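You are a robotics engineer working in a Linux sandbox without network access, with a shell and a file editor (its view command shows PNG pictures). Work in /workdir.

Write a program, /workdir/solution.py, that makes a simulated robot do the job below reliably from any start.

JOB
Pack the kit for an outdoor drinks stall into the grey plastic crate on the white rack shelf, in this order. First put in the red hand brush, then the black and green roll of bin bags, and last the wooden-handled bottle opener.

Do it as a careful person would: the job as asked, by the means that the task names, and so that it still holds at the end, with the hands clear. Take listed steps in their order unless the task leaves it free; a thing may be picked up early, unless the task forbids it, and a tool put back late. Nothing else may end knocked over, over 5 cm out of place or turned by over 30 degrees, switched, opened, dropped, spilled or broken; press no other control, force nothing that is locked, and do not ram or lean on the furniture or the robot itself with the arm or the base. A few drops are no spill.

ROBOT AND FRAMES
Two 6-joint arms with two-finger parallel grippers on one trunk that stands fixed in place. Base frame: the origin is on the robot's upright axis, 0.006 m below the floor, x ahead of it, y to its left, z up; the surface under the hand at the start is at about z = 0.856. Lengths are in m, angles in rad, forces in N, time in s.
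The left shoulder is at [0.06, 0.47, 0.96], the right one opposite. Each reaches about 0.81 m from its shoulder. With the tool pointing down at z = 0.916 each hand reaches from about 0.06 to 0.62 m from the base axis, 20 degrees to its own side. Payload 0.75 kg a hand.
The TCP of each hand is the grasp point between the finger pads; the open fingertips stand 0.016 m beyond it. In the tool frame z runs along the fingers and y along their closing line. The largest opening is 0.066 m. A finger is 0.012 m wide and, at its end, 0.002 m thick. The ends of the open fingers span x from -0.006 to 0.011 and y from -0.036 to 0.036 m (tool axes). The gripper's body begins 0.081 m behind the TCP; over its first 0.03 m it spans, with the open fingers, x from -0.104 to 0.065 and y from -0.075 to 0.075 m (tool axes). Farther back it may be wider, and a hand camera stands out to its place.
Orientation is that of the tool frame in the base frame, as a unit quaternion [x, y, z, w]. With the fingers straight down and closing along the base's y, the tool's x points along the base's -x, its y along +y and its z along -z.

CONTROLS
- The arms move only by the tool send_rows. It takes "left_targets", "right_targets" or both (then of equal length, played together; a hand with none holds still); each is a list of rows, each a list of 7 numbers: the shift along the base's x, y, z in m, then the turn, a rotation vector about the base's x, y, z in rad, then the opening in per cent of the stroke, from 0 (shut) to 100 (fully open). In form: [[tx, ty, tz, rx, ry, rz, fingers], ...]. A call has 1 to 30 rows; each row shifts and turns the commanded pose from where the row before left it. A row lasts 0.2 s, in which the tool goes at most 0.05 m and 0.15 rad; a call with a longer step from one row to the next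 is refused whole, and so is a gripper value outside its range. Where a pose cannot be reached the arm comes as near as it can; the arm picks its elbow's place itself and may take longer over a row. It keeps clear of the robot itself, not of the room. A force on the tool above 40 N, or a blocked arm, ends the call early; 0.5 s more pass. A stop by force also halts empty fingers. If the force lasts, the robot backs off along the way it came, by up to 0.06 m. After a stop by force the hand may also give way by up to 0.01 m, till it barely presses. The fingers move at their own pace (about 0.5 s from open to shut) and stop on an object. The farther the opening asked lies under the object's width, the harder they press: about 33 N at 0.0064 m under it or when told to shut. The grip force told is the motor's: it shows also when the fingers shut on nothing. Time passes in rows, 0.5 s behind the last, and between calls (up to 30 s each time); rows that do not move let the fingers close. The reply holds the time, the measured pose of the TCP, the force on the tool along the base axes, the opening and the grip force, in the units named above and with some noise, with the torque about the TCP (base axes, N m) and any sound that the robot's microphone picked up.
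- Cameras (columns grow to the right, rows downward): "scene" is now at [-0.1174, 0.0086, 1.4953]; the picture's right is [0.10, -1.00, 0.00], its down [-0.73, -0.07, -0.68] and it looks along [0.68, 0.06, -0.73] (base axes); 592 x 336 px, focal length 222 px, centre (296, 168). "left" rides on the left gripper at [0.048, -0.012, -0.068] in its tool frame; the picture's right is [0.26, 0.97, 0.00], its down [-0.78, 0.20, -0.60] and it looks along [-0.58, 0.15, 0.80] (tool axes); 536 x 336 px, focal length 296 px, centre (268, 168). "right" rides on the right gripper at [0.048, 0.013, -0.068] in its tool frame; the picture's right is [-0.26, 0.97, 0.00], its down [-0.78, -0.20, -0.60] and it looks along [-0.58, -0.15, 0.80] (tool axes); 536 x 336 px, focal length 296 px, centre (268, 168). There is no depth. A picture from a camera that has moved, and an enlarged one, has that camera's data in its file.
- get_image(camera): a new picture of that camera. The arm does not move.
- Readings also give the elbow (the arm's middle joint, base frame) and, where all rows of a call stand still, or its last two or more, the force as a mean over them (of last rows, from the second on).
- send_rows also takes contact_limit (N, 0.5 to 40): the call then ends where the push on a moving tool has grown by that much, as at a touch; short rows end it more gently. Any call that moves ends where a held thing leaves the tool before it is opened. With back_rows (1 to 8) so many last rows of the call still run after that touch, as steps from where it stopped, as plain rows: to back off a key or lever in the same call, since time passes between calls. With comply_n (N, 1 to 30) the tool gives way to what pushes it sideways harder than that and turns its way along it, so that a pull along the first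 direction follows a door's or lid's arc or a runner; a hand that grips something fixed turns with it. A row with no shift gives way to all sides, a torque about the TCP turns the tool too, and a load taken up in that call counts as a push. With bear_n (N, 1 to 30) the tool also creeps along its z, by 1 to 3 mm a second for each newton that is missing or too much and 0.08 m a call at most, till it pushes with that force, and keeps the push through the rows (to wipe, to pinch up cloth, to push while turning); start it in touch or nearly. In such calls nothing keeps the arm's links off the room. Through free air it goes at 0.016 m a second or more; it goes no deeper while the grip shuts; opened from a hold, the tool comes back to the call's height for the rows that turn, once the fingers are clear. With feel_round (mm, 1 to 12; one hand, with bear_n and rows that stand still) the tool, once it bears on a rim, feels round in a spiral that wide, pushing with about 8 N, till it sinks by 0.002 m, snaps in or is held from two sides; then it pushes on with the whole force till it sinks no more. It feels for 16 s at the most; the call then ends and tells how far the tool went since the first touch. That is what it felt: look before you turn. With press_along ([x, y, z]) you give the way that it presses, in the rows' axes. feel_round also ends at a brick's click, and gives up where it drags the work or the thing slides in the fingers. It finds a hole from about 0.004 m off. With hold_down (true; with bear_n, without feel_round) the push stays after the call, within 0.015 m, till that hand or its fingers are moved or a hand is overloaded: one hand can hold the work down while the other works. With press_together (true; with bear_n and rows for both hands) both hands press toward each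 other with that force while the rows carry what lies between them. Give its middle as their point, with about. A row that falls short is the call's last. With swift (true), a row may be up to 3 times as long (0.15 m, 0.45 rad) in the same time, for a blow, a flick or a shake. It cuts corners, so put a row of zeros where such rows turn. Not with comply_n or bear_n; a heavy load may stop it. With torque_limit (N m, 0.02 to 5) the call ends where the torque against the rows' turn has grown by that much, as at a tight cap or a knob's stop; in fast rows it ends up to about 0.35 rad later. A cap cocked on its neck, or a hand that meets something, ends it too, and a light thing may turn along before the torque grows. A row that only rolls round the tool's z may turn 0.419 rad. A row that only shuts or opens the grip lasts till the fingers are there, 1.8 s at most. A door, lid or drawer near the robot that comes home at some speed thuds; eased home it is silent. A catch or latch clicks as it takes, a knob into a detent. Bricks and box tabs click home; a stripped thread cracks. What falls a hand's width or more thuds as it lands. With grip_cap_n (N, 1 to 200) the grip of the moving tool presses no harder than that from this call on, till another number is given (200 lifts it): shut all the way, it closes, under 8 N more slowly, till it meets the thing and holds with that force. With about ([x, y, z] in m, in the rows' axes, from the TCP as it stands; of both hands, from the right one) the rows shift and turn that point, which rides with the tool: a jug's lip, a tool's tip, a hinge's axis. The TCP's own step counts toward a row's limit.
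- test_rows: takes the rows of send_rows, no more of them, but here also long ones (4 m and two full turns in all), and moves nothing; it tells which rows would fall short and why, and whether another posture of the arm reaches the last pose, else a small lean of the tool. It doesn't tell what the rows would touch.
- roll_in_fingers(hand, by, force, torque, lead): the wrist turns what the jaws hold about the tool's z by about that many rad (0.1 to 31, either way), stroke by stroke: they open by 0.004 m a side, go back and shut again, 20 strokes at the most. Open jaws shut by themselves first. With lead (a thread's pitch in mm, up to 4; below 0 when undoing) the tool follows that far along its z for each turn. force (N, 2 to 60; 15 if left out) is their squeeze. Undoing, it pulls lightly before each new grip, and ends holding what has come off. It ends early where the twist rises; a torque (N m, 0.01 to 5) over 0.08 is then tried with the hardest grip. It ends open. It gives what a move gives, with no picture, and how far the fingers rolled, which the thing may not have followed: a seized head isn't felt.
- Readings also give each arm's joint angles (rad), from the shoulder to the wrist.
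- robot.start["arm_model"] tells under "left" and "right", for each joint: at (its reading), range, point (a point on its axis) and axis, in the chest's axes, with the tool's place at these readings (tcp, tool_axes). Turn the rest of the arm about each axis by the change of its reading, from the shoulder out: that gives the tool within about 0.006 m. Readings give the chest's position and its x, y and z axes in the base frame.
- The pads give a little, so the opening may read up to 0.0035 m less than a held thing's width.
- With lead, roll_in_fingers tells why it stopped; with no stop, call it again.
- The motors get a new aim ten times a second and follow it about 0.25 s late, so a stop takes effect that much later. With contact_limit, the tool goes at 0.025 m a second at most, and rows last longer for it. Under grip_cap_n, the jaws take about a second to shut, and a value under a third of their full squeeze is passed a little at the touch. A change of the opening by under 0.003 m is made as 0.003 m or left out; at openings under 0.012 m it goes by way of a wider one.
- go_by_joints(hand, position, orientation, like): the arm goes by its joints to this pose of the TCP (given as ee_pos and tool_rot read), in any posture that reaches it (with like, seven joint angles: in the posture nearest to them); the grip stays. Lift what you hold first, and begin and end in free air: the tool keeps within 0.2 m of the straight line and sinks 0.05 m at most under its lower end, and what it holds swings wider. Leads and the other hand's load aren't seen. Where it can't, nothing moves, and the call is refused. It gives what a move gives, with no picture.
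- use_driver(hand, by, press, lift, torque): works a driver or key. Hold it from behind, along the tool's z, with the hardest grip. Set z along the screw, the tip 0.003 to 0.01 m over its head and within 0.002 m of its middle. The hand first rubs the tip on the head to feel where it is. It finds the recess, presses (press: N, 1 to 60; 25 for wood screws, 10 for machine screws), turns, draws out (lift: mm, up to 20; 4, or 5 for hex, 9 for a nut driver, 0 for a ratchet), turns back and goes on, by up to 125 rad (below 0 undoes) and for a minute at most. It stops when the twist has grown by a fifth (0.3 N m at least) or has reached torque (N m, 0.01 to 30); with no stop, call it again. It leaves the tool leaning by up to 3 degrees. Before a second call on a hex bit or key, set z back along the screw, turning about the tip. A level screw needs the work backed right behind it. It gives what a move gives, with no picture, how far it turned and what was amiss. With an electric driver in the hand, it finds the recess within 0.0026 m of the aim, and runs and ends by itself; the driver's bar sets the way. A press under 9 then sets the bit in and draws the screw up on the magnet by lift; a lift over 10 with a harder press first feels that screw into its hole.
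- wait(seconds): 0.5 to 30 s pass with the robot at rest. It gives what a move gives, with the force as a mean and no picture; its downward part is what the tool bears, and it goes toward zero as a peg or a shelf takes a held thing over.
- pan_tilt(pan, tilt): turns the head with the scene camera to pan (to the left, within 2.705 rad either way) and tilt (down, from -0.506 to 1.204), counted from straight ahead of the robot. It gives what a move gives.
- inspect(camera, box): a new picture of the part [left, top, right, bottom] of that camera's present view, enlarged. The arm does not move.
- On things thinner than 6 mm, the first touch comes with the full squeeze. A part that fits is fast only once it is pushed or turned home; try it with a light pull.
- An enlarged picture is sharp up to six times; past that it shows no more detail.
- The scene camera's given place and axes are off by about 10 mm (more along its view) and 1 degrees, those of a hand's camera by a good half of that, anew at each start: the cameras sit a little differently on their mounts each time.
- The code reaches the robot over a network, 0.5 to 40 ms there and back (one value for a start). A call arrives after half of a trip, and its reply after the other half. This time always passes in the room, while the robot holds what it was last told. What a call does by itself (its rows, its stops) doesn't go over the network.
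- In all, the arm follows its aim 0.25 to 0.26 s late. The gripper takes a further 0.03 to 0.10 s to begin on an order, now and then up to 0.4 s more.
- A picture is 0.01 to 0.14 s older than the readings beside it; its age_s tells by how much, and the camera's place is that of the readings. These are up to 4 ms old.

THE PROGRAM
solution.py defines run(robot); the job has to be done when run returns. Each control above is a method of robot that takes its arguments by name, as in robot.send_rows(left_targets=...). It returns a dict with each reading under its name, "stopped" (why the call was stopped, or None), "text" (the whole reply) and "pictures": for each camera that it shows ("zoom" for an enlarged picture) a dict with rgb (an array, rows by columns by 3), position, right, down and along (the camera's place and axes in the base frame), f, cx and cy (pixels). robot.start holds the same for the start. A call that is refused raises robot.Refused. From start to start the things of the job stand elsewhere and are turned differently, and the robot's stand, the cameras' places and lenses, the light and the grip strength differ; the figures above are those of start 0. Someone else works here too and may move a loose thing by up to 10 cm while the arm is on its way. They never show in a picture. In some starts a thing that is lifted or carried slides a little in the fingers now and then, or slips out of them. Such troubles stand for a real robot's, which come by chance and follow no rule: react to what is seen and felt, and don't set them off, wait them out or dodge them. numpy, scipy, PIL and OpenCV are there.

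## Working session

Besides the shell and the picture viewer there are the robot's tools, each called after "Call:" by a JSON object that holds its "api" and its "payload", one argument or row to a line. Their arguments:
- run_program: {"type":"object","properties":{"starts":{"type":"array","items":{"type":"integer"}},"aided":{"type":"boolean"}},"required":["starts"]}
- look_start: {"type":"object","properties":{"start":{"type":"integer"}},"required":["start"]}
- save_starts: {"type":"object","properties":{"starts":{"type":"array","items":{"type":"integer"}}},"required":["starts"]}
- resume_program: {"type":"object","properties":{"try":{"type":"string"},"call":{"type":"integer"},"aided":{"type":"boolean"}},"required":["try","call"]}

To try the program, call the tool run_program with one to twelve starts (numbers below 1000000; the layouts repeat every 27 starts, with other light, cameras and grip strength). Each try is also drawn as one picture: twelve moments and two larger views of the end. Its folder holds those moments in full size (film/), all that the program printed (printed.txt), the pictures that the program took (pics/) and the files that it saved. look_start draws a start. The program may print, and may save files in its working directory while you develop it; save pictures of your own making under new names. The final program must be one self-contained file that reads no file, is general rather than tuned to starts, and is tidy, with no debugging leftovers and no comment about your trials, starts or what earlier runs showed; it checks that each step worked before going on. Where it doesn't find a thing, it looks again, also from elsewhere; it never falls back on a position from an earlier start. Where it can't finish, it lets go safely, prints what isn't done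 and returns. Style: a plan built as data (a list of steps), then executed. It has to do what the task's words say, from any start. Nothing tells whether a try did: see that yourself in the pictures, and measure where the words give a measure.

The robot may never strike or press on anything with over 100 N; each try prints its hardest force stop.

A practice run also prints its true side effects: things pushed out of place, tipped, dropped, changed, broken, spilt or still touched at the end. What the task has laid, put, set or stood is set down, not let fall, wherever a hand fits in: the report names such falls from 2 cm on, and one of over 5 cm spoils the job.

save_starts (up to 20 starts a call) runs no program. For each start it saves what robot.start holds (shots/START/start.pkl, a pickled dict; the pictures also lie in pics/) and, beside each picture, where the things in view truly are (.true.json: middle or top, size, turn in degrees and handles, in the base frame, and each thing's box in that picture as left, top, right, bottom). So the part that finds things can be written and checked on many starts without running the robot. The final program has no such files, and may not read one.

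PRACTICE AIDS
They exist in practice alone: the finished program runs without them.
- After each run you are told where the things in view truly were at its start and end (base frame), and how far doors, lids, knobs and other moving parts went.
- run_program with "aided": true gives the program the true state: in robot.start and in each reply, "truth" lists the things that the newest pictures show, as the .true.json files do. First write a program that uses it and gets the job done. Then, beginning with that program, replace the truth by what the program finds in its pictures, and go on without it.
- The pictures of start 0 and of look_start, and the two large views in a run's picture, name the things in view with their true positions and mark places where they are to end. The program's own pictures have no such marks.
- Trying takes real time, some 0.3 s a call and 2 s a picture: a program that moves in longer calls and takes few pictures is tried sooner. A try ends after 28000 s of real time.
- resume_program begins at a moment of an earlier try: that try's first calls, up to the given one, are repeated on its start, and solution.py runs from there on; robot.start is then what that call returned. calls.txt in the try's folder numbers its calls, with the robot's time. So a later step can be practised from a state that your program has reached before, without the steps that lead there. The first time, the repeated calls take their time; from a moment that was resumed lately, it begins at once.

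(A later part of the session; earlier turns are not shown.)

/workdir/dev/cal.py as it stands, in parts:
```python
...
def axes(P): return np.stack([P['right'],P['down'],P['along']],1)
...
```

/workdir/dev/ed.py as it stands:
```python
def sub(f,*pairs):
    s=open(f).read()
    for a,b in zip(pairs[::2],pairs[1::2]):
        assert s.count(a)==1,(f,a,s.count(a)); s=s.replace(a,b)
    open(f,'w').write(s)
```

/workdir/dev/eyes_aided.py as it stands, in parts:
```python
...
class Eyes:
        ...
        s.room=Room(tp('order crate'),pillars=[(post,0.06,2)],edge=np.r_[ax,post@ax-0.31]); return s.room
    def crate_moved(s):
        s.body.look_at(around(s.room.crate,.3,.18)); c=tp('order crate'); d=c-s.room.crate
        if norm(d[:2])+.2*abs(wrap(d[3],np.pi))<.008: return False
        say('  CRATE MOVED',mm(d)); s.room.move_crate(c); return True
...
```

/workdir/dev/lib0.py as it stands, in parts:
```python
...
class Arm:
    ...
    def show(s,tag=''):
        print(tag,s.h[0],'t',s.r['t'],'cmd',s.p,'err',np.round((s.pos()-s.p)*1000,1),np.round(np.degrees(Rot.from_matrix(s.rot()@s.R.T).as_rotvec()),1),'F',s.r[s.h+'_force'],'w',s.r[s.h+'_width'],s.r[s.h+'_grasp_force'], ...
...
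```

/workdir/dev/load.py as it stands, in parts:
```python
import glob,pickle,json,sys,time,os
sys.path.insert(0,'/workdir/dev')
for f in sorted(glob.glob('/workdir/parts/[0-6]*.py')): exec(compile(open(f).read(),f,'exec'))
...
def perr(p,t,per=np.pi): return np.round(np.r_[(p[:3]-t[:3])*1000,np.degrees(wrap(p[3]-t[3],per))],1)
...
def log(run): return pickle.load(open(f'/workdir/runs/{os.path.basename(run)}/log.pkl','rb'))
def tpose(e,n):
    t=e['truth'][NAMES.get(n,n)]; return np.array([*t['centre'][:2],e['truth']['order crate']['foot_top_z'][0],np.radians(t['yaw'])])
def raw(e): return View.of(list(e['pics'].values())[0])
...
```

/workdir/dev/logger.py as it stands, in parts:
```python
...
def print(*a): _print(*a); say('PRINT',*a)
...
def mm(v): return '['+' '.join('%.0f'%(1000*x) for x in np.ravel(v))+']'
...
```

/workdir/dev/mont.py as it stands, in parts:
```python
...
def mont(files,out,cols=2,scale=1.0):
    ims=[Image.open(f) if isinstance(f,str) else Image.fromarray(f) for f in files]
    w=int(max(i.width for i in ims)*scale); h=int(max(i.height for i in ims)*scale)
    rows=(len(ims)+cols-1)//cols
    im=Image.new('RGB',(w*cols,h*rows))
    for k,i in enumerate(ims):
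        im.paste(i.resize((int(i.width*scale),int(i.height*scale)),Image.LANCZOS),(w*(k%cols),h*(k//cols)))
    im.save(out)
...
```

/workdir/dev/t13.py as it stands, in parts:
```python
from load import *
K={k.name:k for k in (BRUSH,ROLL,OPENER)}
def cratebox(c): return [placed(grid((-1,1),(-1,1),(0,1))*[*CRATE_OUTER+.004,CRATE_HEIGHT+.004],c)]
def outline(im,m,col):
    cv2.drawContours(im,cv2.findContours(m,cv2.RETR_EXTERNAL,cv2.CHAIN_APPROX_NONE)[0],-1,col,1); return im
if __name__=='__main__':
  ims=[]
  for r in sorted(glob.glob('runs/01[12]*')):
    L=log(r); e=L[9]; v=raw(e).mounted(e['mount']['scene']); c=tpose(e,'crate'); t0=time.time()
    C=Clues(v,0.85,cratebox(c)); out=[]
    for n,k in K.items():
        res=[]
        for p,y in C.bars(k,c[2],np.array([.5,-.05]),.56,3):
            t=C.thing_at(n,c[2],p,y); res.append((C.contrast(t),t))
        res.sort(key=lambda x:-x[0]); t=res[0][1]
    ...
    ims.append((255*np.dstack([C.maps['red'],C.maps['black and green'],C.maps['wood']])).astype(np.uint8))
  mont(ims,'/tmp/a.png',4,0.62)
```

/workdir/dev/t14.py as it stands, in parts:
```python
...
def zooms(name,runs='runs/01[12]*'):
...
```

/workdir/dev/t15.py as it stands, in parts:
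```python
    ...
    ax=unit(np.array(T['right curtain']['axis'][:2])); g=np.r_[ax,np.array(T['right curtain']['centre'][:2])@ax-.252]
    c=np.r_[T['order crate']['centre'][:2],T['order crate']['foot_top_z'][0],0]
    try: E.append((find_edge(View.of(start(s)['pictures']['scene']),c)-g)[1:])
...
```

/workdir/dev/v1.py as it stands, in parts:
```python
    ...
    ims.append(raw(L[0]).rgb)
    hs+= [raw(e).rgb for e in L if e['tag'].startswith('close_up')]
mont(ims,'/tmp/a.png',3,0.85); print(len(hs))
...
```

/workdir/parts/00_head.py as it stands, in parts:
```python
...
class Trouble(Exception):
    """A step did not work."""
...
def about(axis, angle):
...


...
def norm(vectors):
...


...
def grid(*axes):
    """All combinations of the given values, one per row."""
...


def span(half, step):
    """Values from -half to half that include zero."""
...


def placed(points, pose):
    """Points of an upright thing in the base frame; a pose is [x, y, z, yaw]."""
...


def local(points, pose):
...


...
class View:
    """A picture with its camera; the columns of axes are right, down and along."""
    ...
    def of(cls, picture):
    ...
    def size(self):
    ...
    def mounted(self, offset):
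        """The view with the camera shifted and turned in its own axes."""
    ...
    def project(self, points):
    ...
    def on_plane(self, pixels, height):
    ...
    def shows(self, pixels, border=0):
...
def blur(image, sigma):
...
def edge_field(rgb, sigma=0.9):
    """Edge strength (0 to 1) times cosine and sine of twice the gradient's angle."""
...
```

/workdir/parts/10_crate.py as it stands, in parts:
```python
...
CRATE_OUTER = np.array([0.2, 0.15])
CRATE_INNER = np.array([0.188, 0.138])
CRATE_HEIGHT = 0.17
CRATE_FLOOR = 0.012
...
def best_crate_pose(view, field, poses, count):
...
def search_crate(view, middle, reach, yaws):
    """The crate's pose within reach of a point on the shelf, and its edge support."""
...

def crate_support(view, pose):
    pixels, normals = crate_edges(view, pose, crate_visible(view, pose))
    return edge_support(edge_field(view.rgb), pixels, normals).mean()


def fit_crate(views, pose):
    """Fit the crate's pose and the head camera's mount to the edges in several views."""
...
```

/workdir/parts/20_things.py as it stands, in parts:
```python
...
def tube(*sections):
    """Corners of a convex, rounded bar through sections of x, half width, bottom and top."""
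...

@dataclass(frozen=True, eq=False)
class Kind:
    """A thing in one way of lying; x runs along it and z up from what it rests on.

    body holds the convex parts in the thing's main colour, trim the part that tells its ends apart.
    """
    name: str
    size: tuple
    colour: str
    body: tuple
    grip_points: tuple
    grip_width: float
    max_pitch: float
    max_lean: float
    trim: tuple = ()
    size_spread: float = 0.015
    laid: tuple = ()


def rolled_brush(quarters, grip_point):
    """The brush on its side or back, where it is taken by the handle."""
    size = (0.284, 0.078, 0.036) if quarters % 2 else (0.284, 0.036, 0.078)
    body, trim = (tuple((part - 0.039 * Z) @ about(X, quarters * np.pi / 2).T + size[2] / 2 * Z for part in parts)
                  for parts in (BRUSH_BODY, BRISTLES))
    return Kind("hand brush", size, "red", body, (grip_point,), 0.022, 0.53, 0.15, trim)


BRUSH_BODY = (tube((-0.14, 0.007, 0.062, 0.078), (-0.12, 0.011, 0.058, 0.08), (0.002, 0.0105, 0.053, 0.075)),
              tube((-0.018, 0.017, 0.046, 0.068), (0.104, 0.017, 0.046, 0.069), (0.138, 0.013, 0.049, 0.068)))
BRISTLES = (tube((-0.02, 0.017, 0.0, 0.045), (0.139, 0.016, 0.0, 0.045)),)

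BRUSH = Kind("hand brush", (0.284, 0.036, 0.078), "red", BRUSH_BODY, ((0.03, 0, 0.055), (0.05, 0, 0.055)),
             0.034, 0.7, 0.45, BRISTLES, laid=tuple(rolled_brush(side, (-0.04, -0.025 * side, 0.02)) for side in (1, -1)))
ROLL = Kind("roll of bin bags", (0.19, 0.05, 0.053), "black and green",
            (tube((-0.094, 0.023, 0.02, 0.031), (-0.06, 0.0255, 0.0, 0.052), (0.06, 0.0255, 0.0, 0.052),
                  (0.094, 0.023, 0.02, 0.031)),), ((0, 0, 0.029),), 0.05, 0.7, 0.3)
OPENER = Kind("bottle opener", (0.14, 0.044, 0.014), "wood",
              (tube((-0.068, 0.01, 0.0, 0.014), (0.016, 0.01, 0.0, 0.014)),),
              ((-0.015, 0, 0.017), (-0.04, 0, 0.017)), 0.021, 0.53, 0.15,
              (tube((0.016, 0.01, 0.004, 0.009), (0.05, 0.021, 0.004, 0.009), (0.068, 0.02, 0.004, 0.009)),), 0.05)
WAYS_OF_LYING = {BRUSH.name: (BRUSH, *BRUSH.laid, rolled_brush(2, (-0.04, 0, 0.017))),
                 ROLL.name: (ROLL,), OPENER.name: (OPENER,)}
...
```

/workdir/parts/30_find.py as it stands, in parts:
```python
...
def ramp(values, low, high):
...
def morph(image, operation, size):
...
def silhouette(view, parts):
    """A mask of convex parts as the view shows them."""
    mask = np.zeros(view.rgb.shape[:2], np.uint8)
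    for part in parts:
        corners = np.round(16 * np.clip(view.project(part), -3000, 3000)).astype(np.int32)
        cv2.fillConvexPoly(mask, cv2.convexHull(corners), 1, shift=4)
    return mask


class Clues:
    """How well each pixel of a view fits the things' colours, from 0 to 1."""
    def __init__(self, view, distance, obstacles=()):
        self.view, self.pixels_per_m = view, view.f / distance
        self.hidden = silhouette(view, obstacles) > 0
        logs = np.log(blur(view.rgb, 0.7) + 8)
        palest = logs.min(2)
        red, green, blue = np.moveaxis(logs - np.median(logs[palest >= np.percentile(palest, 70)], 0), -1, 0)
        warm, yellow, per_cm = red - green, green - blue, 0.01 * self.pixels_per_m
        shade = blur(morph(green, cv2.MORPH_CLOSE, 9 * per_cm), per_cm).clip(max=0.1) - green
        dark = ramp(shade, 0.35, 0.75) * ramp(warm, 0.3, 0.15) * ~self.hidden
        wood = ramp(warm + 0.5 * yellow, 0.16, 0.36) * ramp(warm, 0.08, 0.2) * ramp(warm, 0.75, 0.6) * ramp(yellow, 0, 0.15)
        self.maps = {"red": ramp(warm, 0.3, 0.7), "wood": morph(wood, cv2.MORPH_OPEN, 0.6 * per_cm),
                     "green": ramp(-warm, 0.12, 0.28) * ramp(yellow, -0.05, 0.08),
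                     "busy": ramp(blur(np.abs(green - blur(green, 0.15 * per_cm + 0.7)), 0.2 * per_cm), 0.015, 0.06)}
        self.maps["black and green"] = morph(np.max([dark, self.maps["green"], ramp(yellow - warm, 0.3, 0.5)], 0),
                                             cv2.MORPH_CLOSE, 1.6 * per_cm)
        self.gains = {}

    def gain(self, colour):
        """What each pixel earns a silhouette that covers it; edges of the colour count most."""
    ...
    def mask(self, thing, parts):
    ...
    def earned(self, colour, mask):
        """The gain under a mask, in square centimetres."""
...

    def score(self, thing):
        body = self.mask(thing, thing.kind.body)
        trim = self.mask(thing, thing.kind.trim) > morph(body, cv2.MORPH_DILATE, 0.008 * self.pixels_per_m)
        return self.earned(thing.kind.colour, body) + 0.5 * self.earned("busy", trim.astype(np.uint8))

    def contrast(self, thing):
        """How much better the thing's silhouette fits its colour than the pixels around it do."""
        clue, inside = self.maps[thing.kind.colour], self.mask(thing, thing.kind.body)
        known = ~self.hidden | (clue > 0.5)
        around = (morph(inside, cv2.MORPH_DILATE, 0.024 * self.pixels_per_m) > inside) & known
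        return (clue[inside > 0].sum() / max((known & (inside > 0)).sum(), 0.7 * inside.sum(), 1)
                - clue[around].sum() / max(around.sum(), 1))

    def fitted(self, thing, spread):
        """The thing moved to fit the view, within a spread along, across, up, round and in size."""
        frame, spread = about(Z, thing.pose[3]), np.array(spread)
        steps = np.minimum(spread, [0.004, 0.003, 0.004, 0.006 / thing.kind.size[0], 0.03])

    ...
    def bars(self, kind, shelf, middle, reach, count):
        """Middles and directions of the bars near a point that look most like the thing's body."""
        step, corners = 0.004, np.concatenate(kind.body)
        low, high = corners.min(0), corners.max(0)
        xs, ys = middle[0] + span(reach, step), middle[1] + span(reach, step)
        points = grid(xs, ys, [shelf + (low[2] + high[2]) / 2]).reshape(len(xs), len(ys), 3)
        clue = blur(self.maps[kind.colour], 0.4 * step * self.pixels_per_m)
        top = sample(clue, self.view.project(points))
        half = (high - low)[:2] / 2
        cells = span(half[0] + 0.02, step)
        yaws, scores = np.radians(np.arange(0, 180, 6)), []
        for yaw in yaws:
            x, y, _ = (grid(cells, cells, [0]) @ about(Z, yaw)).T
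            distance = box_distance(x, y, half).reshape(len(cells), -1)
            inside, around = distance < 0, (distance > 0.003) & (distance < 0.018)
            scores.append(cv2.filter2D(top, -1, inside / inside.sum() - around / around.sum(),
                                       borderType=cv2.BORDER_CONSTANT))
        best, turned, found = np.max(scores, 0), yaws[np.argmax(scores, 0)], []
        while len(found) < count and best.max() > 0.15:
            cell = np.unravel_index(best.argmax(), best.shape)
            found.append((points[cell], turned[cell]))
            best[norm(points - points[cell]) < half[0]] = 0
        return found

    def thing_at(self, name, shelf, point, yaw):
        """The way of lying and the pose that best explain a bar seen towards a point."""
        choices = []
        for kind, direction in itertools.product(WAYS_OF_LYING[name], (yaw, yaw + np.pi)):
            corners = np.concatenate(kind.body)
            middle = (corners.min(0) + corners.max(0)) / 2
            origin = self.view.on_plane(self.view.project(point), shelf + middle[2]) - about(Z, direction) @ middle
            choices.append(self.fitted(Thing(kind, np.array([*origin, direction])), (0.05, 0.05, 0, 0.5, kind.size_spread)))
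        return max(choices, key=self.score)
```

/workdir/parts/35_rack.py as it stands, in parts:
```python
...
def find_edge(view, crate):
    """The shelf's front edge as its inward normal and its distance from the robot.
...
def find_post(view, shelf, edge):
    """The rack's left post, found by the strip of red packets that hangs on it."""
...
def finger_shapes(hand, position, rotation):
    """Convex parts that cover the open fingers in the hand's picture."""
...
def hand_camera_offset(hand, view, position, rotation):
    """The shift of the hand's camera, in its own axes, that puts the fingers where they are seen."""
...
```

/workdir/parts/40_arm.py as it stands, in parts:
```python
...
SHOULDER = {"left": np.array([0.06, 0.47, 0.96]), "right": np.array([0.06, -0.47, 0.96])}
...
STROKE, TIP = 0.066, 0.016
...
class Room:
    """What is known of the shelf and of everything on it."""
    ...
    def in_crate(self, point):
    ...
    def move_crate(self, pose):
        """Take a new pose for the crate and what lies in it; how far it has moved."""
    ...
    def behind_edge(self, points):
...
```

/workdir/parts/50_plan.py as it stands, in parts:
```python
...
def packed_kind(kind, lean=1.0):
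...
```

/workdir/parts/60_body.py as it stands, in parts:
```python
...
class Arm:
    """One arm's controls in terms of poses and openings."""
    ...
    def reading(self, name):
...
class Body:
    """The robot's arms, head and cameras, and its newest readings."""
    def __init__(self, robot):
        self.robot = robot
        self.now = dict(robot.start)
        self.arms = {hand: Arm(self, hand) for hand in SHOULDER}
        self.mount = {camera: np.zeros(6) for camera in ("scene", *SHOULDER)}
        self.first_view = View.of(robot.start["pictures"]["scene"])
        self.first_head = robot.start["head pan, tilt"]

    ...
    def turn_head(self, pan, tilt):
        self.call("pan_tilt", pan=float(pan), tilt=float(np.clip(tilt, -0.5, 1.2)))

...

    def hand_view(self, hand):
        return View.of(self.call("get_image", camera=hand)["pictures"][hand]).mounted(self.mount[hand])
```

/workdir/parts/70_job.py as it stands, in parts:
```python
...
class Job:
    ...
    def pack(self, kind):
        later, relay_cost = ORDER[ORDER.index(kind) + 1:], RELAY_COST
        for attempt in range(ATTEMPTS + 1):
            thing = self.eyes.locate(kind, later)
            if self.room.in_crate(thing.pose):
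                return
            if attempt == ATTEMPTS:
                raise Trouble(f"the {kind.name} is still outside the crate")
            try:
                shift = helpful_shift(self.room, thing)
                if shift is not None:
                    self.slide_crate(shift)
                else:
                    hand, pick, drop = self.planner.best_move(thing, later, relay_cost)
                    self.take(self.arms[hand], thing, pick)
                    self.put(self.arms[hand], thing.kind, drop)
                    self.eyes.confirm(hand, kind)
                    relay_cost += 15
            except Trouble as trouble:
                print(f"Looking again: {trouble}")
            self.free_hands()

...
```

```bash
cd /workdir && python3 - <<'E'
import sys; sys.path.insert(0,'dev')
from ed import sub
s=open('parts/30_find.py').read()
a=s.index('        dark = ramp(shade'); b=s.index('        self.gains = {}')
s=s[:a]+'''        dark = ramp(shade, 0.35, 0.75) * ramp(warm, 0.3, 0.15) * ~self.hidden
        lemon = ramp(yellow - warm, 0.45, 0.65)
        printed = np.maximum(ramp(-warm, 0.12, 0.28) * ramp(yellow, -0.05, 0.08), lemon)
        wood = (ramp(warm + 0.5 * yellow, 0.16, 0.36) * ramp(warm, 0.08, 0.2) * ramp(warm, 0.8, 0.65)
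                * ramp(yellow, 0, 0.15) * (1 - lemon))
        detail = blur(np.abs(green - blur(green, 0.15 * per_cm + 0.7)), 0.2 * per_cm)
        self.maps = {"red": ramp(warm, 0.3, 0.7), "wood": morph(wood, cv2.MORPH_OPEN, 0.6 * per_cm),
                     "green": printed, "busy": ramp(detail - np.percentile(detail, 20), 0.01, 0.05),
                     "black": morph(np.maximum(dark, printed), cv2.MORPH_CLOSE, 1.6 * per_cm)}
'''+s[b:]
open('parts/30_find.py','w').write(s)
sub('parts/30_find.py','''        corners = np.round(16 * np.clip(view.project(part), -3000, 3000)).astype(np.int32)
        cv2.fillConvexPoly(mask, cv2.convexHull(corners), 1, shift=4)
''','''        corners = view.project(part[(part - view.position) @ view.axes[:, 2] > 0.01])
        if len(corners):
            cv2.fillConvexPoly(mask, cv2.convexHull(np.int32(16 * corners.clip(-1900, 1900))), 1, shift=4)
''',
'''        """How much better the thing's silhouette fits its colour than the pixels around it do."""
        clue, inside = self.maps[thing.kind.colour], self.mask(thing, thing.kind.body)
        known = ~self.hidden | (clue > 0.5)
        around = (morph(inside, cv2.MORPH_DILATE, 0.024 * self.pixels_per_m) > inside) & known
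        return (clue[inside > 0].sum() / max((known & (inside > 0)).sum(), 0.7 * inside.sum(), 1)
                - clue[around].sum() / max(around.sum(), 1))
''','''        """How much better the thing's silhouette fits its colour than the pixels around it do."""
        clue, inside = self.maps[thing.kind.colour], self.mask(thing, thing.kind.body) > 0
        known = ~self.hidden | (clue > 0.5)
        around = (morph(inside, cv2.MORPH_DILATE, 0.03 * self.pixels_per_m) > inside) & known
        return (clue[inside].sum() / max((known & inside).sum(), 0.65 * inside.sum(), 1)
                - clue[around].sum() / max(around.sum(), 1))

    def marked_share(self, thing):
        """How much of the thing's silhouette has its most telling colour."""
        return cv2.mean(self.maps[thing.kind.mark], self.mask(thing, thing.kind.body))[0]
''')
sub('parts/20_things.py','    colour: str\n','    colour: str\n    mark: str\n','size, "red", body','size, "red", "red", body',
'0.078), "red", BRUSH','0.078), "red", "red", BRUSH','"black and green",','"black", "green",','"wood",','"wood", "wood",',
"body holds the convex parts in the thing's main colour, trim the part that tells its ends apart.","colour is its main colour and mark its most telling one; body holds the convex parts that\n    have them, and trim is the bristles or the wire that tell its ends apart.")
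sub('parts/60_body.py','''    def hand_view(self, hand):
        return View.of(self.call("get_image", camera=hand)["pictures"][hand]).mounted(self.mount[hand])
''','''    def hand_view(self, hand):
        """A view of a hand's camera, placed by the clearest sight of its open fingers so far."""
        view, arm = View.of(self.call("get_image", camera=hand)["pictures"][hand]), self.arms[hand]
        if arm.reading("width") > STROKE - 0.001:
            support, offset = hand_camera_offset(hand, view, *arm.pose)
            if support > self.finger_support[hand]:
                self.finger_support[hand], self.mount[hand] = support, offset
        return view.mounted(self.mount[hand])
''','''        self.first_view =''','''        self.finger_support = dict.fromkeys(SHOULDER, 0.3)
        self.first_view =''')
E
cat > parts/65_eyes.py <<'E'


# ---------------------------------------------------------------- looking

HEAD_POSES = ((0.0, 0.8), (-0.5, 0.7), (0.5, 0.7))
WORK_AREA = np.array([[0.17, 0.42, 0.9], [0.2, -0.58, 0.85], [0.9, 0.4, 1.05]])
WIDE_AREA = np.array([[0.08, 0.55, 0.9], [0.1, -0.75, 0.85], [1.0, 0.55, 1.05], [1.0, -0.75, 1.05]])
SURE_CONTRAST = 0.55


def crate_hull(pose, margin):
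    """Points that fill the crate's outer shape."""
    half = CRATE_OUTER + margin
    return placed(grid(*np.linspace([*-half, 0], [*half, CRATE_HEIGHT + margin], 9).T), pose)


class Eyes:
    """Keeps the room up to date with what the cameras show."""

    def __init__(self, body):
        self.body = body
        self.room = None

    def overviews(self):
        """Views of the shelf: of the work area first, then wider ones from other head poses."""
        for head, area in [(HEAD_POSES[0], WORK_AREA)] + [(head, WIDE_AREA) for head in HEAD_POSES]:
            self.body.turn_head(*head)
            yield self.body.look_at(area)

    def survey(self):
        """Find the crate, the shelf's edge and the post, and calibrate the head camera on the crate."""
        for view in self.overviews():
            try:
                crate, mount = self.measure_crate(view)
                edge = find_edge(view.mounted(mount), crate)
                post = find_post(view.mounted(mount), crate[2], edge)
            except Trouble as trouble:
                print(f"Looking again: {trouble}")
                continue
            self.body.mount["scene"] = mount
            self.room = Room(crate, pillars=[(post, 0.06, 2.0)], edge=edge)
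            return self.room
        raise Trouble("the crate and its shelf were not found")

    def measure_crate(self, view):
        _, crate = search_crate(view, np.array([0.6, 0.08, 0.85]), 0.24, np.arange(0, np.pi, 0.06))
        sight = crate[:3] + CRATE_HEIGHT / 2 * Z - view.position
        pan, tilt, views = np.arctan2(sight[1], sight[0]), np.arctan2(-sight[2], norm(sight[:2])), []
        for head in ((pan + 0.55, tilt), (pan, tilt - 0.28), (pan - 0.55, tilt), (0, tilt + 0.28), HEAD_POSES[0]):
            self.body.turn_head(*head)
            views.append(self.body.look_at(crate_hull(crate, 0.018)))
        crate, mount = fit_crate(views, crate)
        if np.mean([crate_support(view.mounted(mount), crate) for view in views]) < 0.5:
            raise Trouble("the crate is not to be seen clearly")
        return crate, mount

    def crate_moved(self):
        """Look at the crate and follow it if it stands elsewhere now."""
        crate = self.room.crate
        self.body.turn_head(*HEAD_POSES[0])
        view = self.body.look_at(crate_hull(crate, 0.06))
        here, _ = best_crate_pose(view, edge_field(view.rgb), crate + grid(*[span(0.004, 0.001)] * 2, [0], [0]), 800)
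        if here > 0.45:
            return False
        support, pose = search_crate(view, crate[:3], 0.12, crate[3] + span(0.42, 0.06))
        pose[:3] = view.on_plane(view.project(pose[:3] + 0.1 * Z), crate[2] + 0.1) - 0.1 * Z
        if support < max(0.25, here + 0.1):
            return False
        self.room.move_crate(pose)
        return norm((self.room.crate - crate) * [1, 1, 0, 0.2]) > 0.006

    def on_shelf(self, point):
        room = self.room
        beside_post = (point[:2] - room.pillars[0][0]) @ [room.edge[1], -room.edge[0]]
        return -0.06 < room.behind_edge(point) < 0.7 and beside_post > 0 and not room.in_crate(point)

    def candidates(self, clues, kind):
        """What may be the thing on the shelf, the likeliest first."""
        shelf, last, found = self.room.shelf, self.room.things.get(kind.name), []
        for point, yaw in clues.bars(kind, shelf, np.array([0.5, -0.1]), 0.6, 10):
            thing = self.on_shelf(point) and clues.thing_at(kind.name, shelf, point, yaw)
            if thing and clues.marked_share(thing) > 0.02 and clues.contrast(thing) > 0.3:
                strayed = ramp(norm(thing.pose[:2] - last.pose[:2]), 0.12, 0.3) if last else 0
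                found.append((clues.contrast(thing) - 0.2 * strayed, thing))
        return [thing for _, thing in sorted(found, key=lambda item: -item[0])]

    def clues(self, view, distance, hand=None):
        fingers = list(finger_shapes(hand, *self.body.arms[hand].pose)) if hand else []
        return Clues(view, distance, [crate_hull(self.room.crate, 0.004)] + fingers)

    def examined(self, guess):
        """The thing as an enlarged picture shows it; None if the guess was something else."""
        kind = guess.kind
        view = self.body.look_at(placed(grid(*[(-0.5, 0.5)] * 2, (0, 0.5)) * (np.array(kind.size) + 0.11), guess.pose))
        clues = self.clues(view, norm(guess.pose[:3] - view.position))
        thing = clues.thing_at(kind.name, self.room.shelf, placed(body_middle(kind)[None], guess.pose)[0], guess.pose[3])
        return thing if clues.contrast(thing) > SURE_CONTRAST and clues.marked_share(thing) > 0.02 else None

    def locate(self, kind, later):
        """Find a thing on the shelf with the head camera, and the later ones too; None if it isn't there."""
        things = self.room.things
        self.crate_moved()
        for view in self.overviews():
            clues, found = self.clues(view, 0.85), {}
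            for sought in (kind, *later):
                for guess in self.candidates(clues, sought)[:3]:
                    last = things.get(sought.name)
                    unmoved = sought is not kind and last and norm(guess.pose[:2] - last.pose[:2]) < 0.015
                    thing = last if unmoved else self.examined(guess)
                    if thing:
                        found[sought.name] = thing
                        break
            things.update(found)
            if kind.name in found:
                return found[kind.name]
        return None

    def glimpse(self, hand, kind):
        """Look for a thing with a hand's camera, on the shelf and in the crate."""
        view = self.body.hand_view(hand)
        clues = self.clues(view, 0.4, hand)
        found = [thing for thing in self.candidates(clues, kind) if clues.contrast(thing) > SURE_CONTRAST
                 and view.shows(view.project(thing.pose[:3]), 30)]
        thing = found[0] if found else self.sighted_in_crate(clues, kind)
        if thing:
            self.room.things[kind.name] = thing
        return thing

    def sighted_in_crate(self, clues, kind):
        """The thing roughly as it lies in the crate; None if too little of its colour shows there."""
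        view, room, kind = clues.view, self.room, packed_kind(kind)
        floor = room.shelf + CRATE_FLOOR
        points = view.on_plane(np.argwhere(clues.maps[kind.mark] > 0.7)[:, ::-1], floor + 0.6 * kind.size[2])
        points = points[(np.abs(local(points, room.crate)[:, :2]) < CRATE_INNER).all(1)]
        if np.sum(((points - view.position) @ view.axes[:, 2] / view.f) ** 2) < kind.least_mark:
            return None
        direction = np.linalg.eigh(np.cov(points[:, :2].T))[1][:, -1]
        return Thing(kind, np.array([*points[:, :2].mean(0), floor, np.arctan2(direction[1], direction[0])]))

    def confirm(self, hand, kind):
        """Whether the hand that has let go of a thing sees it lie in the crate."""
        return self.sighted_in_crate(Clues(self.body.hand_view(hand), 0.2), kind) is not None

    def close_up(self, hand, thing, reach):
        """A thing as it lies against the hand's fingers; None if it isn't within reach of where it was."""
        view = self.body.hand_view(hand)
        clues = self.clues(view, norm(placed(body_middle(thing.kind)[None], thing.pose)[0] - view.position), hand)
        across = np.append(about(Z, thing.pose[3]) @ Y, 0)
        guesses = [replace(thing, pose=thing.pose + shift * across) for shift in span(reach, reach / 2)]
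        seen = max((clues.fitted(guess, (reach / 2, reach, 0.004, 0.08, 0)) for guess in guesses), key=clues.contrast)
        seen.pose[2] = thing.pose[2]
        return seen if clues.contrast(seen) > 0.4 and norm((seen.pose - thing.pose) * [1, 1, 0, 0.1]) < 1.6 * reach else None
E
python3 - <<'E'
import sys; sys.path.insert(0,'/workdir/dev')
from ed import sub
sub('/workdir/parts/20_things.py','    mark: str\n','    mark: str\n    least_mark: float\n','"red", "red", body','"red", "red", 1e-3, body','"red", "red", BRUSH','"red", "red", 1e-3, BRUSH','"green",','"green", 1e-4,','"wood", "wood",','"wood", "wood", 2.5e-4,',
'''colour is its main colour and mark its most telling one; body holds the convex parts that
    have them, and trim is the bristles or the wire that tell its ends apart.''','''colour is its main colour and mark its most telling one, of which an area of least_mark shows
    from any side; body holds the convex parts that have these colours, and trim is the bristles
    or the wire that tell its ends apart.''',
'''@dataclass
class Thing:''','''def body_middle(kind):
    corners = np.concatenate(kind.body)
    return (corners.min(0) + corners.max(0)) / 2


@dataclass
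class Thing:''')
sub('/workdir/parts/30_find.py','''            corners = np.concatenate(kind.body)
            middle = (corners.min(0) + corners.max(0)) / 2
''','''            middle = body_middle(kind)
''','''        step, corners = 0.004, np.concatenate(kind.body)
        low, high = corners.min(0), corners.max(0)
''','''        step, half = 0.004, np.ptp(np.concatenate(kind.body), axis=0)[:2] / 2
''','[shelf + (low[2] + high[2]) / 2]','[shelf + body_middle(kind)[2]]','        half = (high - low)[:2] / 2\n','')
sub('/workdir/parts/60_body.py','''        self.call("pan_tilt", pan=float(pan), tilt=float(np.clip(tilt, -0.5, 1.2)))''','''        if norm(np.subtract(self.now["head pan, tilt"], (pan, tilt))) > 0.01:
            self.call("pan_tilt", pan=float(pan), tilt=float(np.clip(tilt, -0.5, 1.2)))''')
E
cat > dev/t18.py <<'E'
from t13 import *
class FB:
    def __init__(s,L): s.L=L; s.arms={h:Arm(s,h) for h in SHOULDER}; s.mount={c:np.zeros(6) for c in ('scene',*SHOULDER)}; s.finger_support=dict.fromkeys(SHOULDER,.3)
    def at(s,e): s.e=e; s.now=e['now']
    def call(s,*a,**k): return dict(pictures=s.e['pics'])
    def turn_head(s,*a): pass
    def look_at(s,p): return raw(s.e).mounted(s.e['mount']['scene'])
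    hand_view=Body.hand_view
def eyes_for(L):
    B=FB(L); E=Eyes(B); e=[e for e in L if e['tag'].startswith('locate')][0]; B.at(e); v=B.look_at(0); c=tpose(e,'crate'); ed=find_edge(v,c)
    E.room=Room(c,pillars=[(find_post(v,c[2],ed),.06,2)],edge=ed); return B,E
def ie(t,e,n): return perr(t.pose,tpose(e,n),np.pi if n==ROLL.name else 2*np.pi)[[0,1,3]].round().astype(int)
if __name__=='__main__':
  ims=[]
  for r in sorted(glob.glob('runs/01[12]*')):
    L=log(r); B,E=eyes_for(L); print('\n'+r[-3:],end=' ')
    for a,e in zip(L,L[1:]):
        B.at(e); tag,_,n=e['tag'].partition(' '); h=list(e['pics'])[0]
        if n and e['truth'][n]['foot_top_z'][0]<.8 or n and n not in e['seen']: continue
        if tag=='survey' and h!='zoom': B.hand_view(h)
        if tag=='crate_moved':
            m=E.crate_moved(); d=perr(E.room.crate,tpose(e,'crate'))
            if m or abs(d).max()>6: print('CM',m,d,end=' ')
        if tag=='locate' and a['tag']==e['tag']:
            t=E.examined(Thing(K[n],tpose(e,n)))
            if t is None or abs(ie(t,e,n)).max()>12 or t.kind is not K[n]: print('Z',n[:4],t and (ie(t,e,n),WAYS_OF_LYING[n].index(t.kind)),end=' ')
        if tag=='close_up':
            p=tpose(e,n); sc=e['truth'][n]['size'][0]/.14 if n==OPENER.name else 1
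            if norm(p[:2]-e['room']['things'][n][2][:2])>.02: continue
            t=E.close_up(h,Thing(K[n],p,sc),.025); C=E.clues(B.hand_view(h),.17,h)
            print(n[0],t and '%s%.0f/%.2f'%(mm(local(t.pose[:3],p)[:2]),np.degrees(t.pose[3]-p[3]),C.contrast(t)),end=' ')
            if n==ROLL.name or not t: t=t or Thing(K[n],p,sc); ims.append(outline(outline(C.view.rgb.copy(),C.mask(t,t.kind.body),(0,255,255)),C.hidden.astype(np.uint8),(255,0,255)))
  mont(ims[:25],'/tmp/a.png',5,.58)
E
export OMP_NUM_THREADS=1 OPENBLAS_NUM_THREADS=1; time python3 dev/t18.py
```

```text
t13 CM True [15.9  0.3  0.   0. ] h [-11 6]-2/0.96 CM False [15.9  0.3  0.   0. ] CM True [15.9  0.5  0.   0.6] CM False [15.9  0.5  0.   0.6] r [-5 10]-1/0.74 CM False [15.9  0.5  0.   0.6] r [-14 7]4/0.79 CM False [15.9  0.5  0.   0.6] CM False [14.9  0.5  0.  -0.4] CM False [14.9  0.5  0.  -0.4] b [6 -1]-1/0.89 CM False [14.9  0.5  0.  -0.4] CM False [14.9  0.5  0.   0.6] 
t22 CM True [-14.8   5.2   0.    1.7] Z hand (array([ 1, 12,  0]), 2) CM False [-14.8   5.2   0.    1.7] CM True [-12.4   6.8   0.    0.6] CM False [-12.4   6.8   0.    0.6] h [-8 2]-2/0.92 CM False [-12.4   6.8   0.    0.6] CM False [-14.4   6.8   0.    0.6] CM False [-14.4   6.8   0.    0.6] Z roll (array([-15,  11,   4]), 0) r [-9 1]1/0.83 CM False [-14.4   6.8   0.    0.6] r [-2 3]-0/0.55 CM False [-14.4   6.8   0.    0.6] CM False [-14.4   6.8   0.    0.6] CM False [-14.4   6.8   0.    0.6] b [-2 3]-2/0.96 CM False [-14.4   6.8   0.    0.6] b [9 -1]-2/0.98 CM False [-14.4   6.8   0.    0.6] CM False [-14.4   6.8   0.    0.6] CM False [-14.4   6.8   0.    0.6] CM True [-12.2   8.5   0.   -0.1] 
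t24 h [-14 5]-1/0.96 r [5 5]-4/0.73 r [-9 6]-1/0.79 CM True [ 1.7  0.1  0.  -0.4] b [-5 3]-1/0.98 b [-5 4]-0/0.98 CM True [2.1 0.2 0.  0. ] 
t54 Z hand (array([10, -4,  0]), 2) h [-13 -3]3/0.95 r [5 2]3/0.87 r [21 -2]-2/0.45 r [18 -1]-2/0.44 b [10 3]5/0.94 b [2 9]5/0.97 
t55 Z hand (array([4, 3, 0]), 2) h [-7 2]2/0.94 r [5 -3]2/0.80 r [30 5]5/0.40 b [-0 4]3/0.94 b [6 0]1/0.98 b [7 1]3/0.98 
t57 h [-1 2]3/0.80 r [3 3]3/0.70 r [4 -5]2/0.64 b [-3 8]1/0.97 b [1 4]3/0.97 
t58 h [19 -3]-4/0.96 r [9 -3]1/0.86 CM True [ 2.1 -1.1  0.   0.3] 
t59 h [1 -11]2/0.90 CM True [-6.5  5.9  0.   1.3] CM False [-6.5  5.9  0.   1.3] CM False [-6.5  5.9  0.   1.3] r [1 -5]2/0.79 CM False [-6.5  5.9  0.   1.3] r [8 -7]3/0.83 CM False [-6.5  5.9  0.   1.3] CM False [-6.5  5.9  0.   1.3] CM False [-6.5  5.9  0.   1.3] b [5 -4]5/0.98 CM False [-6.5  5.9  0.   1.3] b [4 -7]1/0.95 CM False [-6.5  5.9  0.   1.3] CM False [-7.5  6.9  0.   0.3] 
t63 h [19 2]5/0.78 r [-2 -7]-2/0.78 r [-1 -3]6/0.90 b [-9 1]-1/0.98 b [1 3]2/0.96 
t66 Z hand (array([12, 19,  0]), 1) h [-2 -2]-1/0.93 CM True [ 2.4  0.3  0.  -0.1] r [-5 2]0/0.94 r [-6 2]-0/0.88 r [12 12]4/0.71 b [6 3]2/0.97 b [-7 2]-0/0.97 CM True [1.3 0.3 0.  0. ] 
t73 Z hand (array([12, -2,  0]), 2) h [7 -12]1/0.98 r [13 -2]-5/0.78 r [-27 -2]3/0.83 b [1 3]-5/0.97 b [15 -5]1/0.95 
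t74 h [11 3]3/0.91 r [-11 5]-2/0.85 r [-11 4]-1/0.86 r [-12 4]-1/0.84 r [-13 6]3/0.79 b [-5 5]0/0.94 b [-5 5]0/0.94 b [8 -3]3/0.90 b [11 0]0/0.92 b [12 4]2/0.94 
real	0m51.129s
user	0m47.324s
sys	0m3.799s
```

View /tmp/a.png

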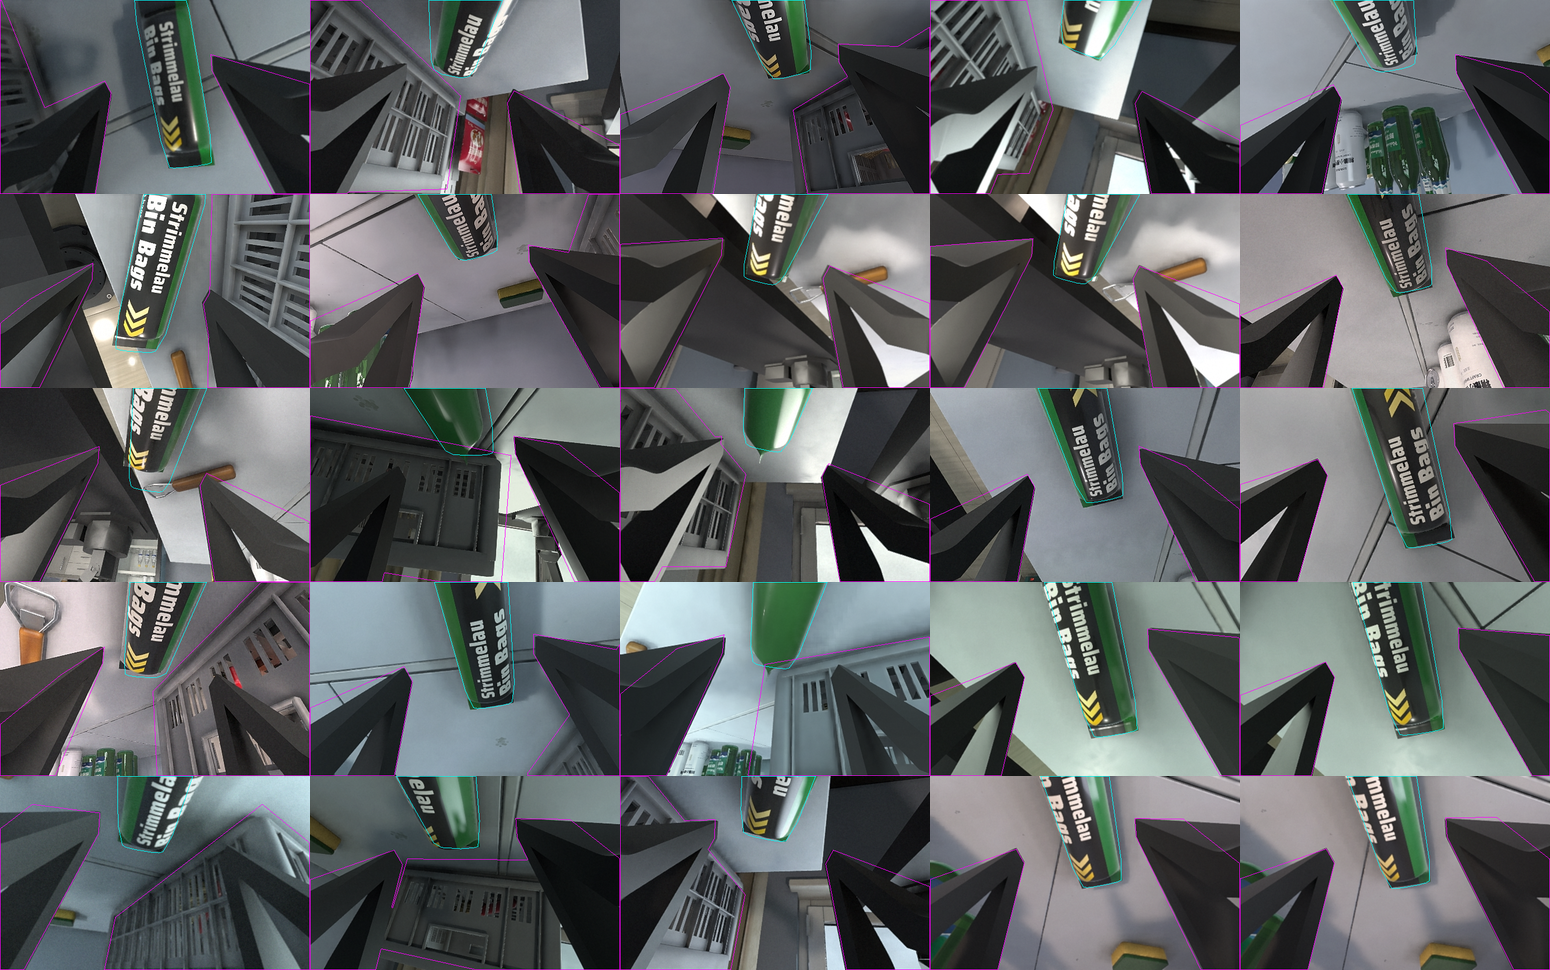

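```bash
cd /workdir && python3 - <<'E'
import sys; sys.path.insert(0,'dev')
from ed import sub
sub('parts/65_eyes.py','''        here, _ = best_crate_pose(view, edge_field(view.rgb), crate + grid(*[span(0.004, 0.001)] * 2, [0], [0]), 800)
        if here > 0.45:
            return False
        support, pose = search_crate(view, crate[:3], 0.12, crate[3] + span(0.42, 0.06))
        pose[:3] = view.on_plane(view.project(pose[:3] + 0.1 * Z), crate[2] + 0.1) - 0.1 * Z
        if support < max(0.25, here + 0.1):
            return False
        self.room.move_crate(pose)
        return norm((self.room.crate - crate) * [1, 1, 0, 0.2]) > 0.006
''','''        here = crate_support(view, crate)
        if here > 0.5:
            return False
        _, rough = search_crate(view, crate[:3], 0.12, crate[3] + span(0.42, 0.06))
        rough[:3] = view.on_plane(view.project(rough[:3] + 0.1 * Z), crate[2] + 0.1) - 0.1 * Z
        support, pose = max((settle_crate(view, guess) for guess in (crate, rough)), key=lambda item: item[0])
        if support < max(0.25, here + 0.08) or norm((pose - crate) * [1, 1, 0, 0.2]) < 0.004:
            return False
        self.room.move_crate(pose)
        return True
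''')
sub('parts/10_crate.py','''def crate_support(''','''def settle_crate(view, pose):
    """The best pose close to the given one on the same shelf, and its edge support."""
    field = edge_field(view.rgb)
    for reach, step, edges in ((0.021, 0.003, blur(field, 1.0)), (0.004, 0.001, field)):
        poses = pose + grid(span(reach, step), span(reach, step), [0], span(2.5 * reach, 4 * step))
        support, pose = best_crate_pose(view, edges, poses, 800)
    return support, pose


def crate_support(''')
s=open('parts/20_things.py').read()
a=s.index('@dataclass(frozen'); b=s.index('def body_middle')
s=s[:a]+'''@dataclass(frozen=True, eq=False)
class Looks:
    """How a thing is known in a picture.

    The convex parts of its body have its main colour, and those of its trim tell its ends apart.
    An area of least_mark in its most telling colour shows from any side.
    """
    body: tuple
    colour: str
    mark: str
    least_mark: float
    trim: tuple = ()
    trim_colour: str = "wire"
    size_spread: float = 0.015

    @property
    def middle(self):
        corners = np.concatenate(self.body)
        return (corners.min(0) + corners.max(0)) / 2


@dataclass(frozen=True, eq=False)
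class Kind:
    """A thing in one way of lying; x runs along it and z up from what it rests on."""
    name: str
    size: tuple
    looks: Looks
    grip_points: tuple
    grip_width: float
    max_pitch: float
    max_lean: float
    rolls: bool = False
    laid: tuple = ()


BRUSH_LOOKS = Looks(
    body=(tube((-0.14, 0.007, 0.062, 0.078), (-0.12, 0.011, 0.058, 0.08), (0.002, 0.0105, 0.053, 0.075)),
          tube((-0.018, 0.017, 0.046, 0.068), (0.104, 0.017, 0.046, 0.069), (0.138, 0.013, 0.049, 0.068))),
    colour="red", mark="red", least_mark=1e-3,
    trim=(tube((-0.012, 0.017, 0.0, 0.046), (0.139, 0.016, 0.0, 0.046)),), trim_colour="straw")
ROLL_LOOKS = Looks(
    body=(tube((-0.094, 0.023, 0.02, 0.031), (-0.06, 0.0255, 0.0, 0.052),
               (0.06, 0.0255, 0.0, 0.052), (0.094, 0.023, 0.02, 0.031)),),
    colour="black", mark="print", least_mark=1e-4)
OPENER_LOOKS = Looks(
    body=(tube((-0.068, 0.01, 0.0, 0.014), (0.016, 0.01, 0.0, 0.014)),),
    colour="wood", mark="wood", least_mark=2.5e-4, size_spread=0.05,
    trim=(tube((0.02, 0.01, 0.004, 0.009), (0.05, 0.021, 0.004, 0.009), (0.068, 0.02, 0.004, 0.009)),))


def rolled_brush(quarters, grip_point):
    """The brush on its side or back, where it is taken by the handle."""
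    size = (0.284, 0.078, 0.036) if quarters % 2 else (0.284, 0.036, 0.078)
    body, trim = (tuple((part - 0.039 * Z) @ about(X, quarters * np.pi / 2).T + size[2] / 2 * Z for part in parts)
                  for parts in (BRUSH_LOOKS.body, BRUSH_LOOKS.trim))
    return Kind("hand brush", size, replace(BRUSH_LOOKS, body=body, trim=trim), (grip_point,),
                grip_width=0.022, max_pitch=0.7, max_lean=0.15)


BRUSH = Kind("hand brush", (0.284, 0.036, 0.078), BRUSH_LOOKS, ((0.03, 0, 0.055), (0.05, 0, 0.055)),
             grip_width=0.034, max_pitch=0.7, max_lean=0.45,
             laid=tuple(rolled_brush(side, (-0.04, -0.027 * side, 0.02)) for side in (1, -1)))
ROLL = Kind("roll of bin bags", (0.19, 0.05, 0.053), ROLL_LOOKS, ((0, 0, 0.029),),
            grip_width=0.05, max_pitch=0.875, max_lean=0.6, rolls=True)
OPENER = Kind("bottle opener", (0.14, 0.044, 0.014), OPENER_LOOKS, ((-0.015, 0, 0.017), (-0.04, 0, 0.017)),
              grip_width=0.021, max_pitch=0.7, max_lean=0.15)
WAYS_OF_LYING = {BRUSH.name: (BRUSH, *BRUSH.laid, rolled_brush(2, (-0.04, 0, 0.017))),
                 ROLL.name: (ROLL,), OPENER.name: (OPENER,)}


@dataclass
class Thing:
    kind: Kind
    pose: np.ndarray
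    scale: float = 1.0

    @property
    def middle(self):
        """The middle of its coloured body."""
        return placed(self.kind.looks.middle[None], self.pose)[0]
'''
open('parts/20_things.py','w').write(s)
import re
for f in ('parts/30_find.py','parts/65_eyes.py','dev/t18.py'):
    s=open(f).read()
    s=re.sub(r'placed\(body_middle\([a-z.]*\)\[None\], (\w+)\.pose\)\[0\]',r'\1.middle',s)
    s=s.replace('body_middle(kind)','kind.looks.middle')
    s=re.sub(r'kind\.(body|colour|mark|least_mark|trim|size_spread)\b',r'kind.looks.\1',s)
    open(f,'w').write(s)
sub('parts/30_find.py','''"green": printed, "busy": ramp(detail - np.percentile(detail, 20), 0.01, 0.05),''','''"print": printed, "wire": busy, "straw": busy * ramp(blur(yellow, 0.15 * per_cm), 0.08, 0.22) * ramp(warm, 0.6, 0.4),''',
'''        self.maps = {''','''        busy = ramp(detail - np.percentile(detail, 20), 0.01, 0.05)
        self.maps = {''')
s=open('parts/30_find.py').read(); a=s.index('    def score('); b=s.index('    def contrast(')
s=s[:a]+'''    def score(self, thing):
        """How much of the picture a thing explains with its body and its trim."""
        looks = thing.kind.looks
        body = self.mask(thing, looks.body)
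        return (self.earned(looks.colour, body) + self.earned(looks.trim_colour, self.mask(thing, looks.trim) * (1 - body))
                - 0.15 * ((thing.scale - 1) / looks.size_spread) ** 2)

'''+s[b:]
open('parts/30_find.py','w').write(s)
sub('dev/t18.py',"c=tpose(e,'crate'); ed","c=fit_crate([raw(x) for x in L[1:6]],tpose(e,'crate'))[0]; ed","if m or abs(d).max()>6: print('CM',m,d,end=' ')","if m or abs(d).max()>9: print('CM',m,d,end=' ')","if tag=='close_up':","if tag=='close_up' and len(sys.argv)>1:","  mont(ims[:25]","  if ims: mont(ims[:25]")
E
cat > dev/t19.py <<'E'
from t14 import *
ims=[]
for r,C,p,t in zooms(BRUSH.name,sys.argv[1]):
    th=Thing(BRUSH if t['tilt']<45 else BRUSH.laid[0],p); S=[]
    for kind,d in itertools.product(WAYS_OF_LYING[BRUSH.name],(p[3],p[3]+np.pi)):
        m=kind.looks.middle; o=C.view.on_plane(C.view.project(th.middle),p[2]+m[2])-about(Z,d)@m
        f=C.fitted(Thing(kind,np.r_[o,d]),(.05,.05,0,.5,.015)); S.append((C.score(f),C.earned('red',C.mask(f,kind.looks.body))))
    print(r,t['tilt'],np.round(np.array(S).T[0],1),np.round(np.array(S).T[1][::2],1))
    ims.append((255*np.dstack([C.maps['red'],C.maps['straw'],0*C.maps['wood']])).astype(np.uint8))
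mont(ims[:12],'/tmp/a.png',4,.5)
E
export OMP_NUM_THREADS=1 OPENBLAS_NUM_THREADS=1; (python3 dev/t18.py > /tmp/o18 &  python3 dev/t19.py 'runs/01[12]*'; wait); cat /tmp/o18
```

```text
t13 0 [43.7 16.8 17.8  9.8 42.2  8.8 18.9 10.1] [34.2 28.1 32.3 28.8]
t22 0 [40.3 14.6 12.8 11.5 38.1  9.4 12.4  8.7] [34.3 26.3 34.4 26.3]
t24 0 [50.4 21.5 20.5  9.9 39.7 11.4 21.  11.5] [38.7 28.3 32.9 28.7]
t54 0 [41.8 16.4 12.2 12.5 35.1  6.3 15.8  7.5] [33.4 26.4 32.3 27.6]
t55 0 [46.2 17.2 20.9  9.8 37.7 13.1 22.4 13.5] [40.1 33.6 37.7 33.6]
t57 0 [36.3 17.5  2.2  3.7 19.1  2.1  8.6  9.8] [26.8 19.5 18.5 19.5]
t58 0 [37.2 17.  21.6  7.7 27.9  8.8 20.  10.3] [31.8 24.1 29.  22.8]
t59 0 [43.4 20.1 15.4  8.9 26.6 10.1 19.2 10.9] [37.4 26.7 30.1 28.9]
t63 0 [33.8 10.2 21.6  1.5  8.8  7.4 13.6  6.2] [26.5 22.5 21.9 22.7]
t66 0 [40.7 14.2 39.5 19.6 16.1 14.9 15.1 17.4] [29.9 29.2 23.4 23.9]
t73 0 [38.7 13.9 16.1 13.9 39.6  7.3 16.7  6.9] [30.1 24.6 29.3 25.5]
t74 0 [45.1 19.8 36.   6.9 11.  14.6 16.8 10.7] [34.1 29.7 27.1 28.8]

t13 CM True [11.3 -0.6  1.5 -0.1] CM False [11.3 -0.6  1.5 -0.1] CM True [10.3 -0.6  1.5  0.6] CM False [10.3 -0.6  1.5  0.6] CM False [10.3 -0.6  1.5  0.6] CM False [10.3 -0.6  1.5  0.6] CM False [ 9.3 -0.6  1.5 -0.4] CM False [ 9.3 -0.6  1.5 -0.4] CM False [ 9.3 -0.6  1.5 -0.4] CM False [ 9.3 -0.6  1.5  0.6] 
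t22 CM True [-13.    0.8   1.    1.4] CM False [-13.    0.8   1.    1.4] CM True [-13.9   1.2   1.    2.3] CM False [-13.9   1.2   1.    2.3] CM False [-13.9   1.2   1.    2.3] CM False [-15.9   1.2   1.    2.3] CM False [-15.9   1.2   1.    2.3] Z roll (array([-16,  11,   3]), 0) CM False [-15.9   1.2   1.    2.3] CM False [-15.9   1.2   1.    2.3] CM False [-15.9   1.2   1.    2.3] CM False [-15.9   1.2   1.    2.3] CM False [-15.9   1.2   1.    2.3] CM False [-15.9   1.2   1.    2.3] CM False [-15.9   1.2   1.    2.3] CM True [-9.7  6.7  1.   0.8] CM True [-12.1   5.3   1.    1. ] 
t24 CM True [-2.3 -0.3  2.2 -0.5] CM True [-1.3 -0.3  2.2 -0. ] 
t54 CM True [ 0.4  2.6  1.4 -0.3] 
t55 
t57 
t58 CM True [-0.1  0.7  0.1 -0.2] 
t59 CM True [-11.9   3.5   4.8   0.7] CM False [-11.9   3.5   4.8   0.7] CM False [-11.9   3.5   4.8   0.7] CM False [-11.9   3.5   4.8   0.7] CM False [-11.9   3.5   4.8   0.7] CM False [-11.9   3.5   4.8   0.7] CM False [-11.9   3.5   4.8   0.7] CM False [-11.9   3.5   4.8   0.7] CM False [-11.9   3.5   4.8   0.7] CM False [-11.9   3.5   4.8   0.7] CM False [-12.9   4.5   4.8  -0.3] 
t63 CM False [-10.8  -3.9   8.1  -0.3] CM False [-10.8  -3.9   8.1  -0.3] CM False [-9.8 -3.9  8.1 -0.3] CM False [-9.8 -3.9  8.1 -0.3] Z roll (array([-13,   5,   0]), 0) CM False [-9.8 -3.9  8.1 -0.3] CM False [-9.8 -3.9  8.1 -0.3] CM False [-9.8 -3.9  8.1 -0.3] CM False [-9.8 -3.9  8.1 -0.3] CM False [-9.8 -3.9  8.1 -0.3] CM False [-9.8 -3.9  8.1 -0.3] CM False [-9.8 -3.9  8.1 -0.3] CM False [-9.8 -3.9  8.1 -0.3] 
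t66 Z hand (array([ 8, 18,  0]), 1) CM True [-3.4 -0.9  3.7 -0. ] CM True [-3.4  0.1  3.7  0.1] 
t73 Z hand (array([10,  1, -1]), 2) 
t74 
```

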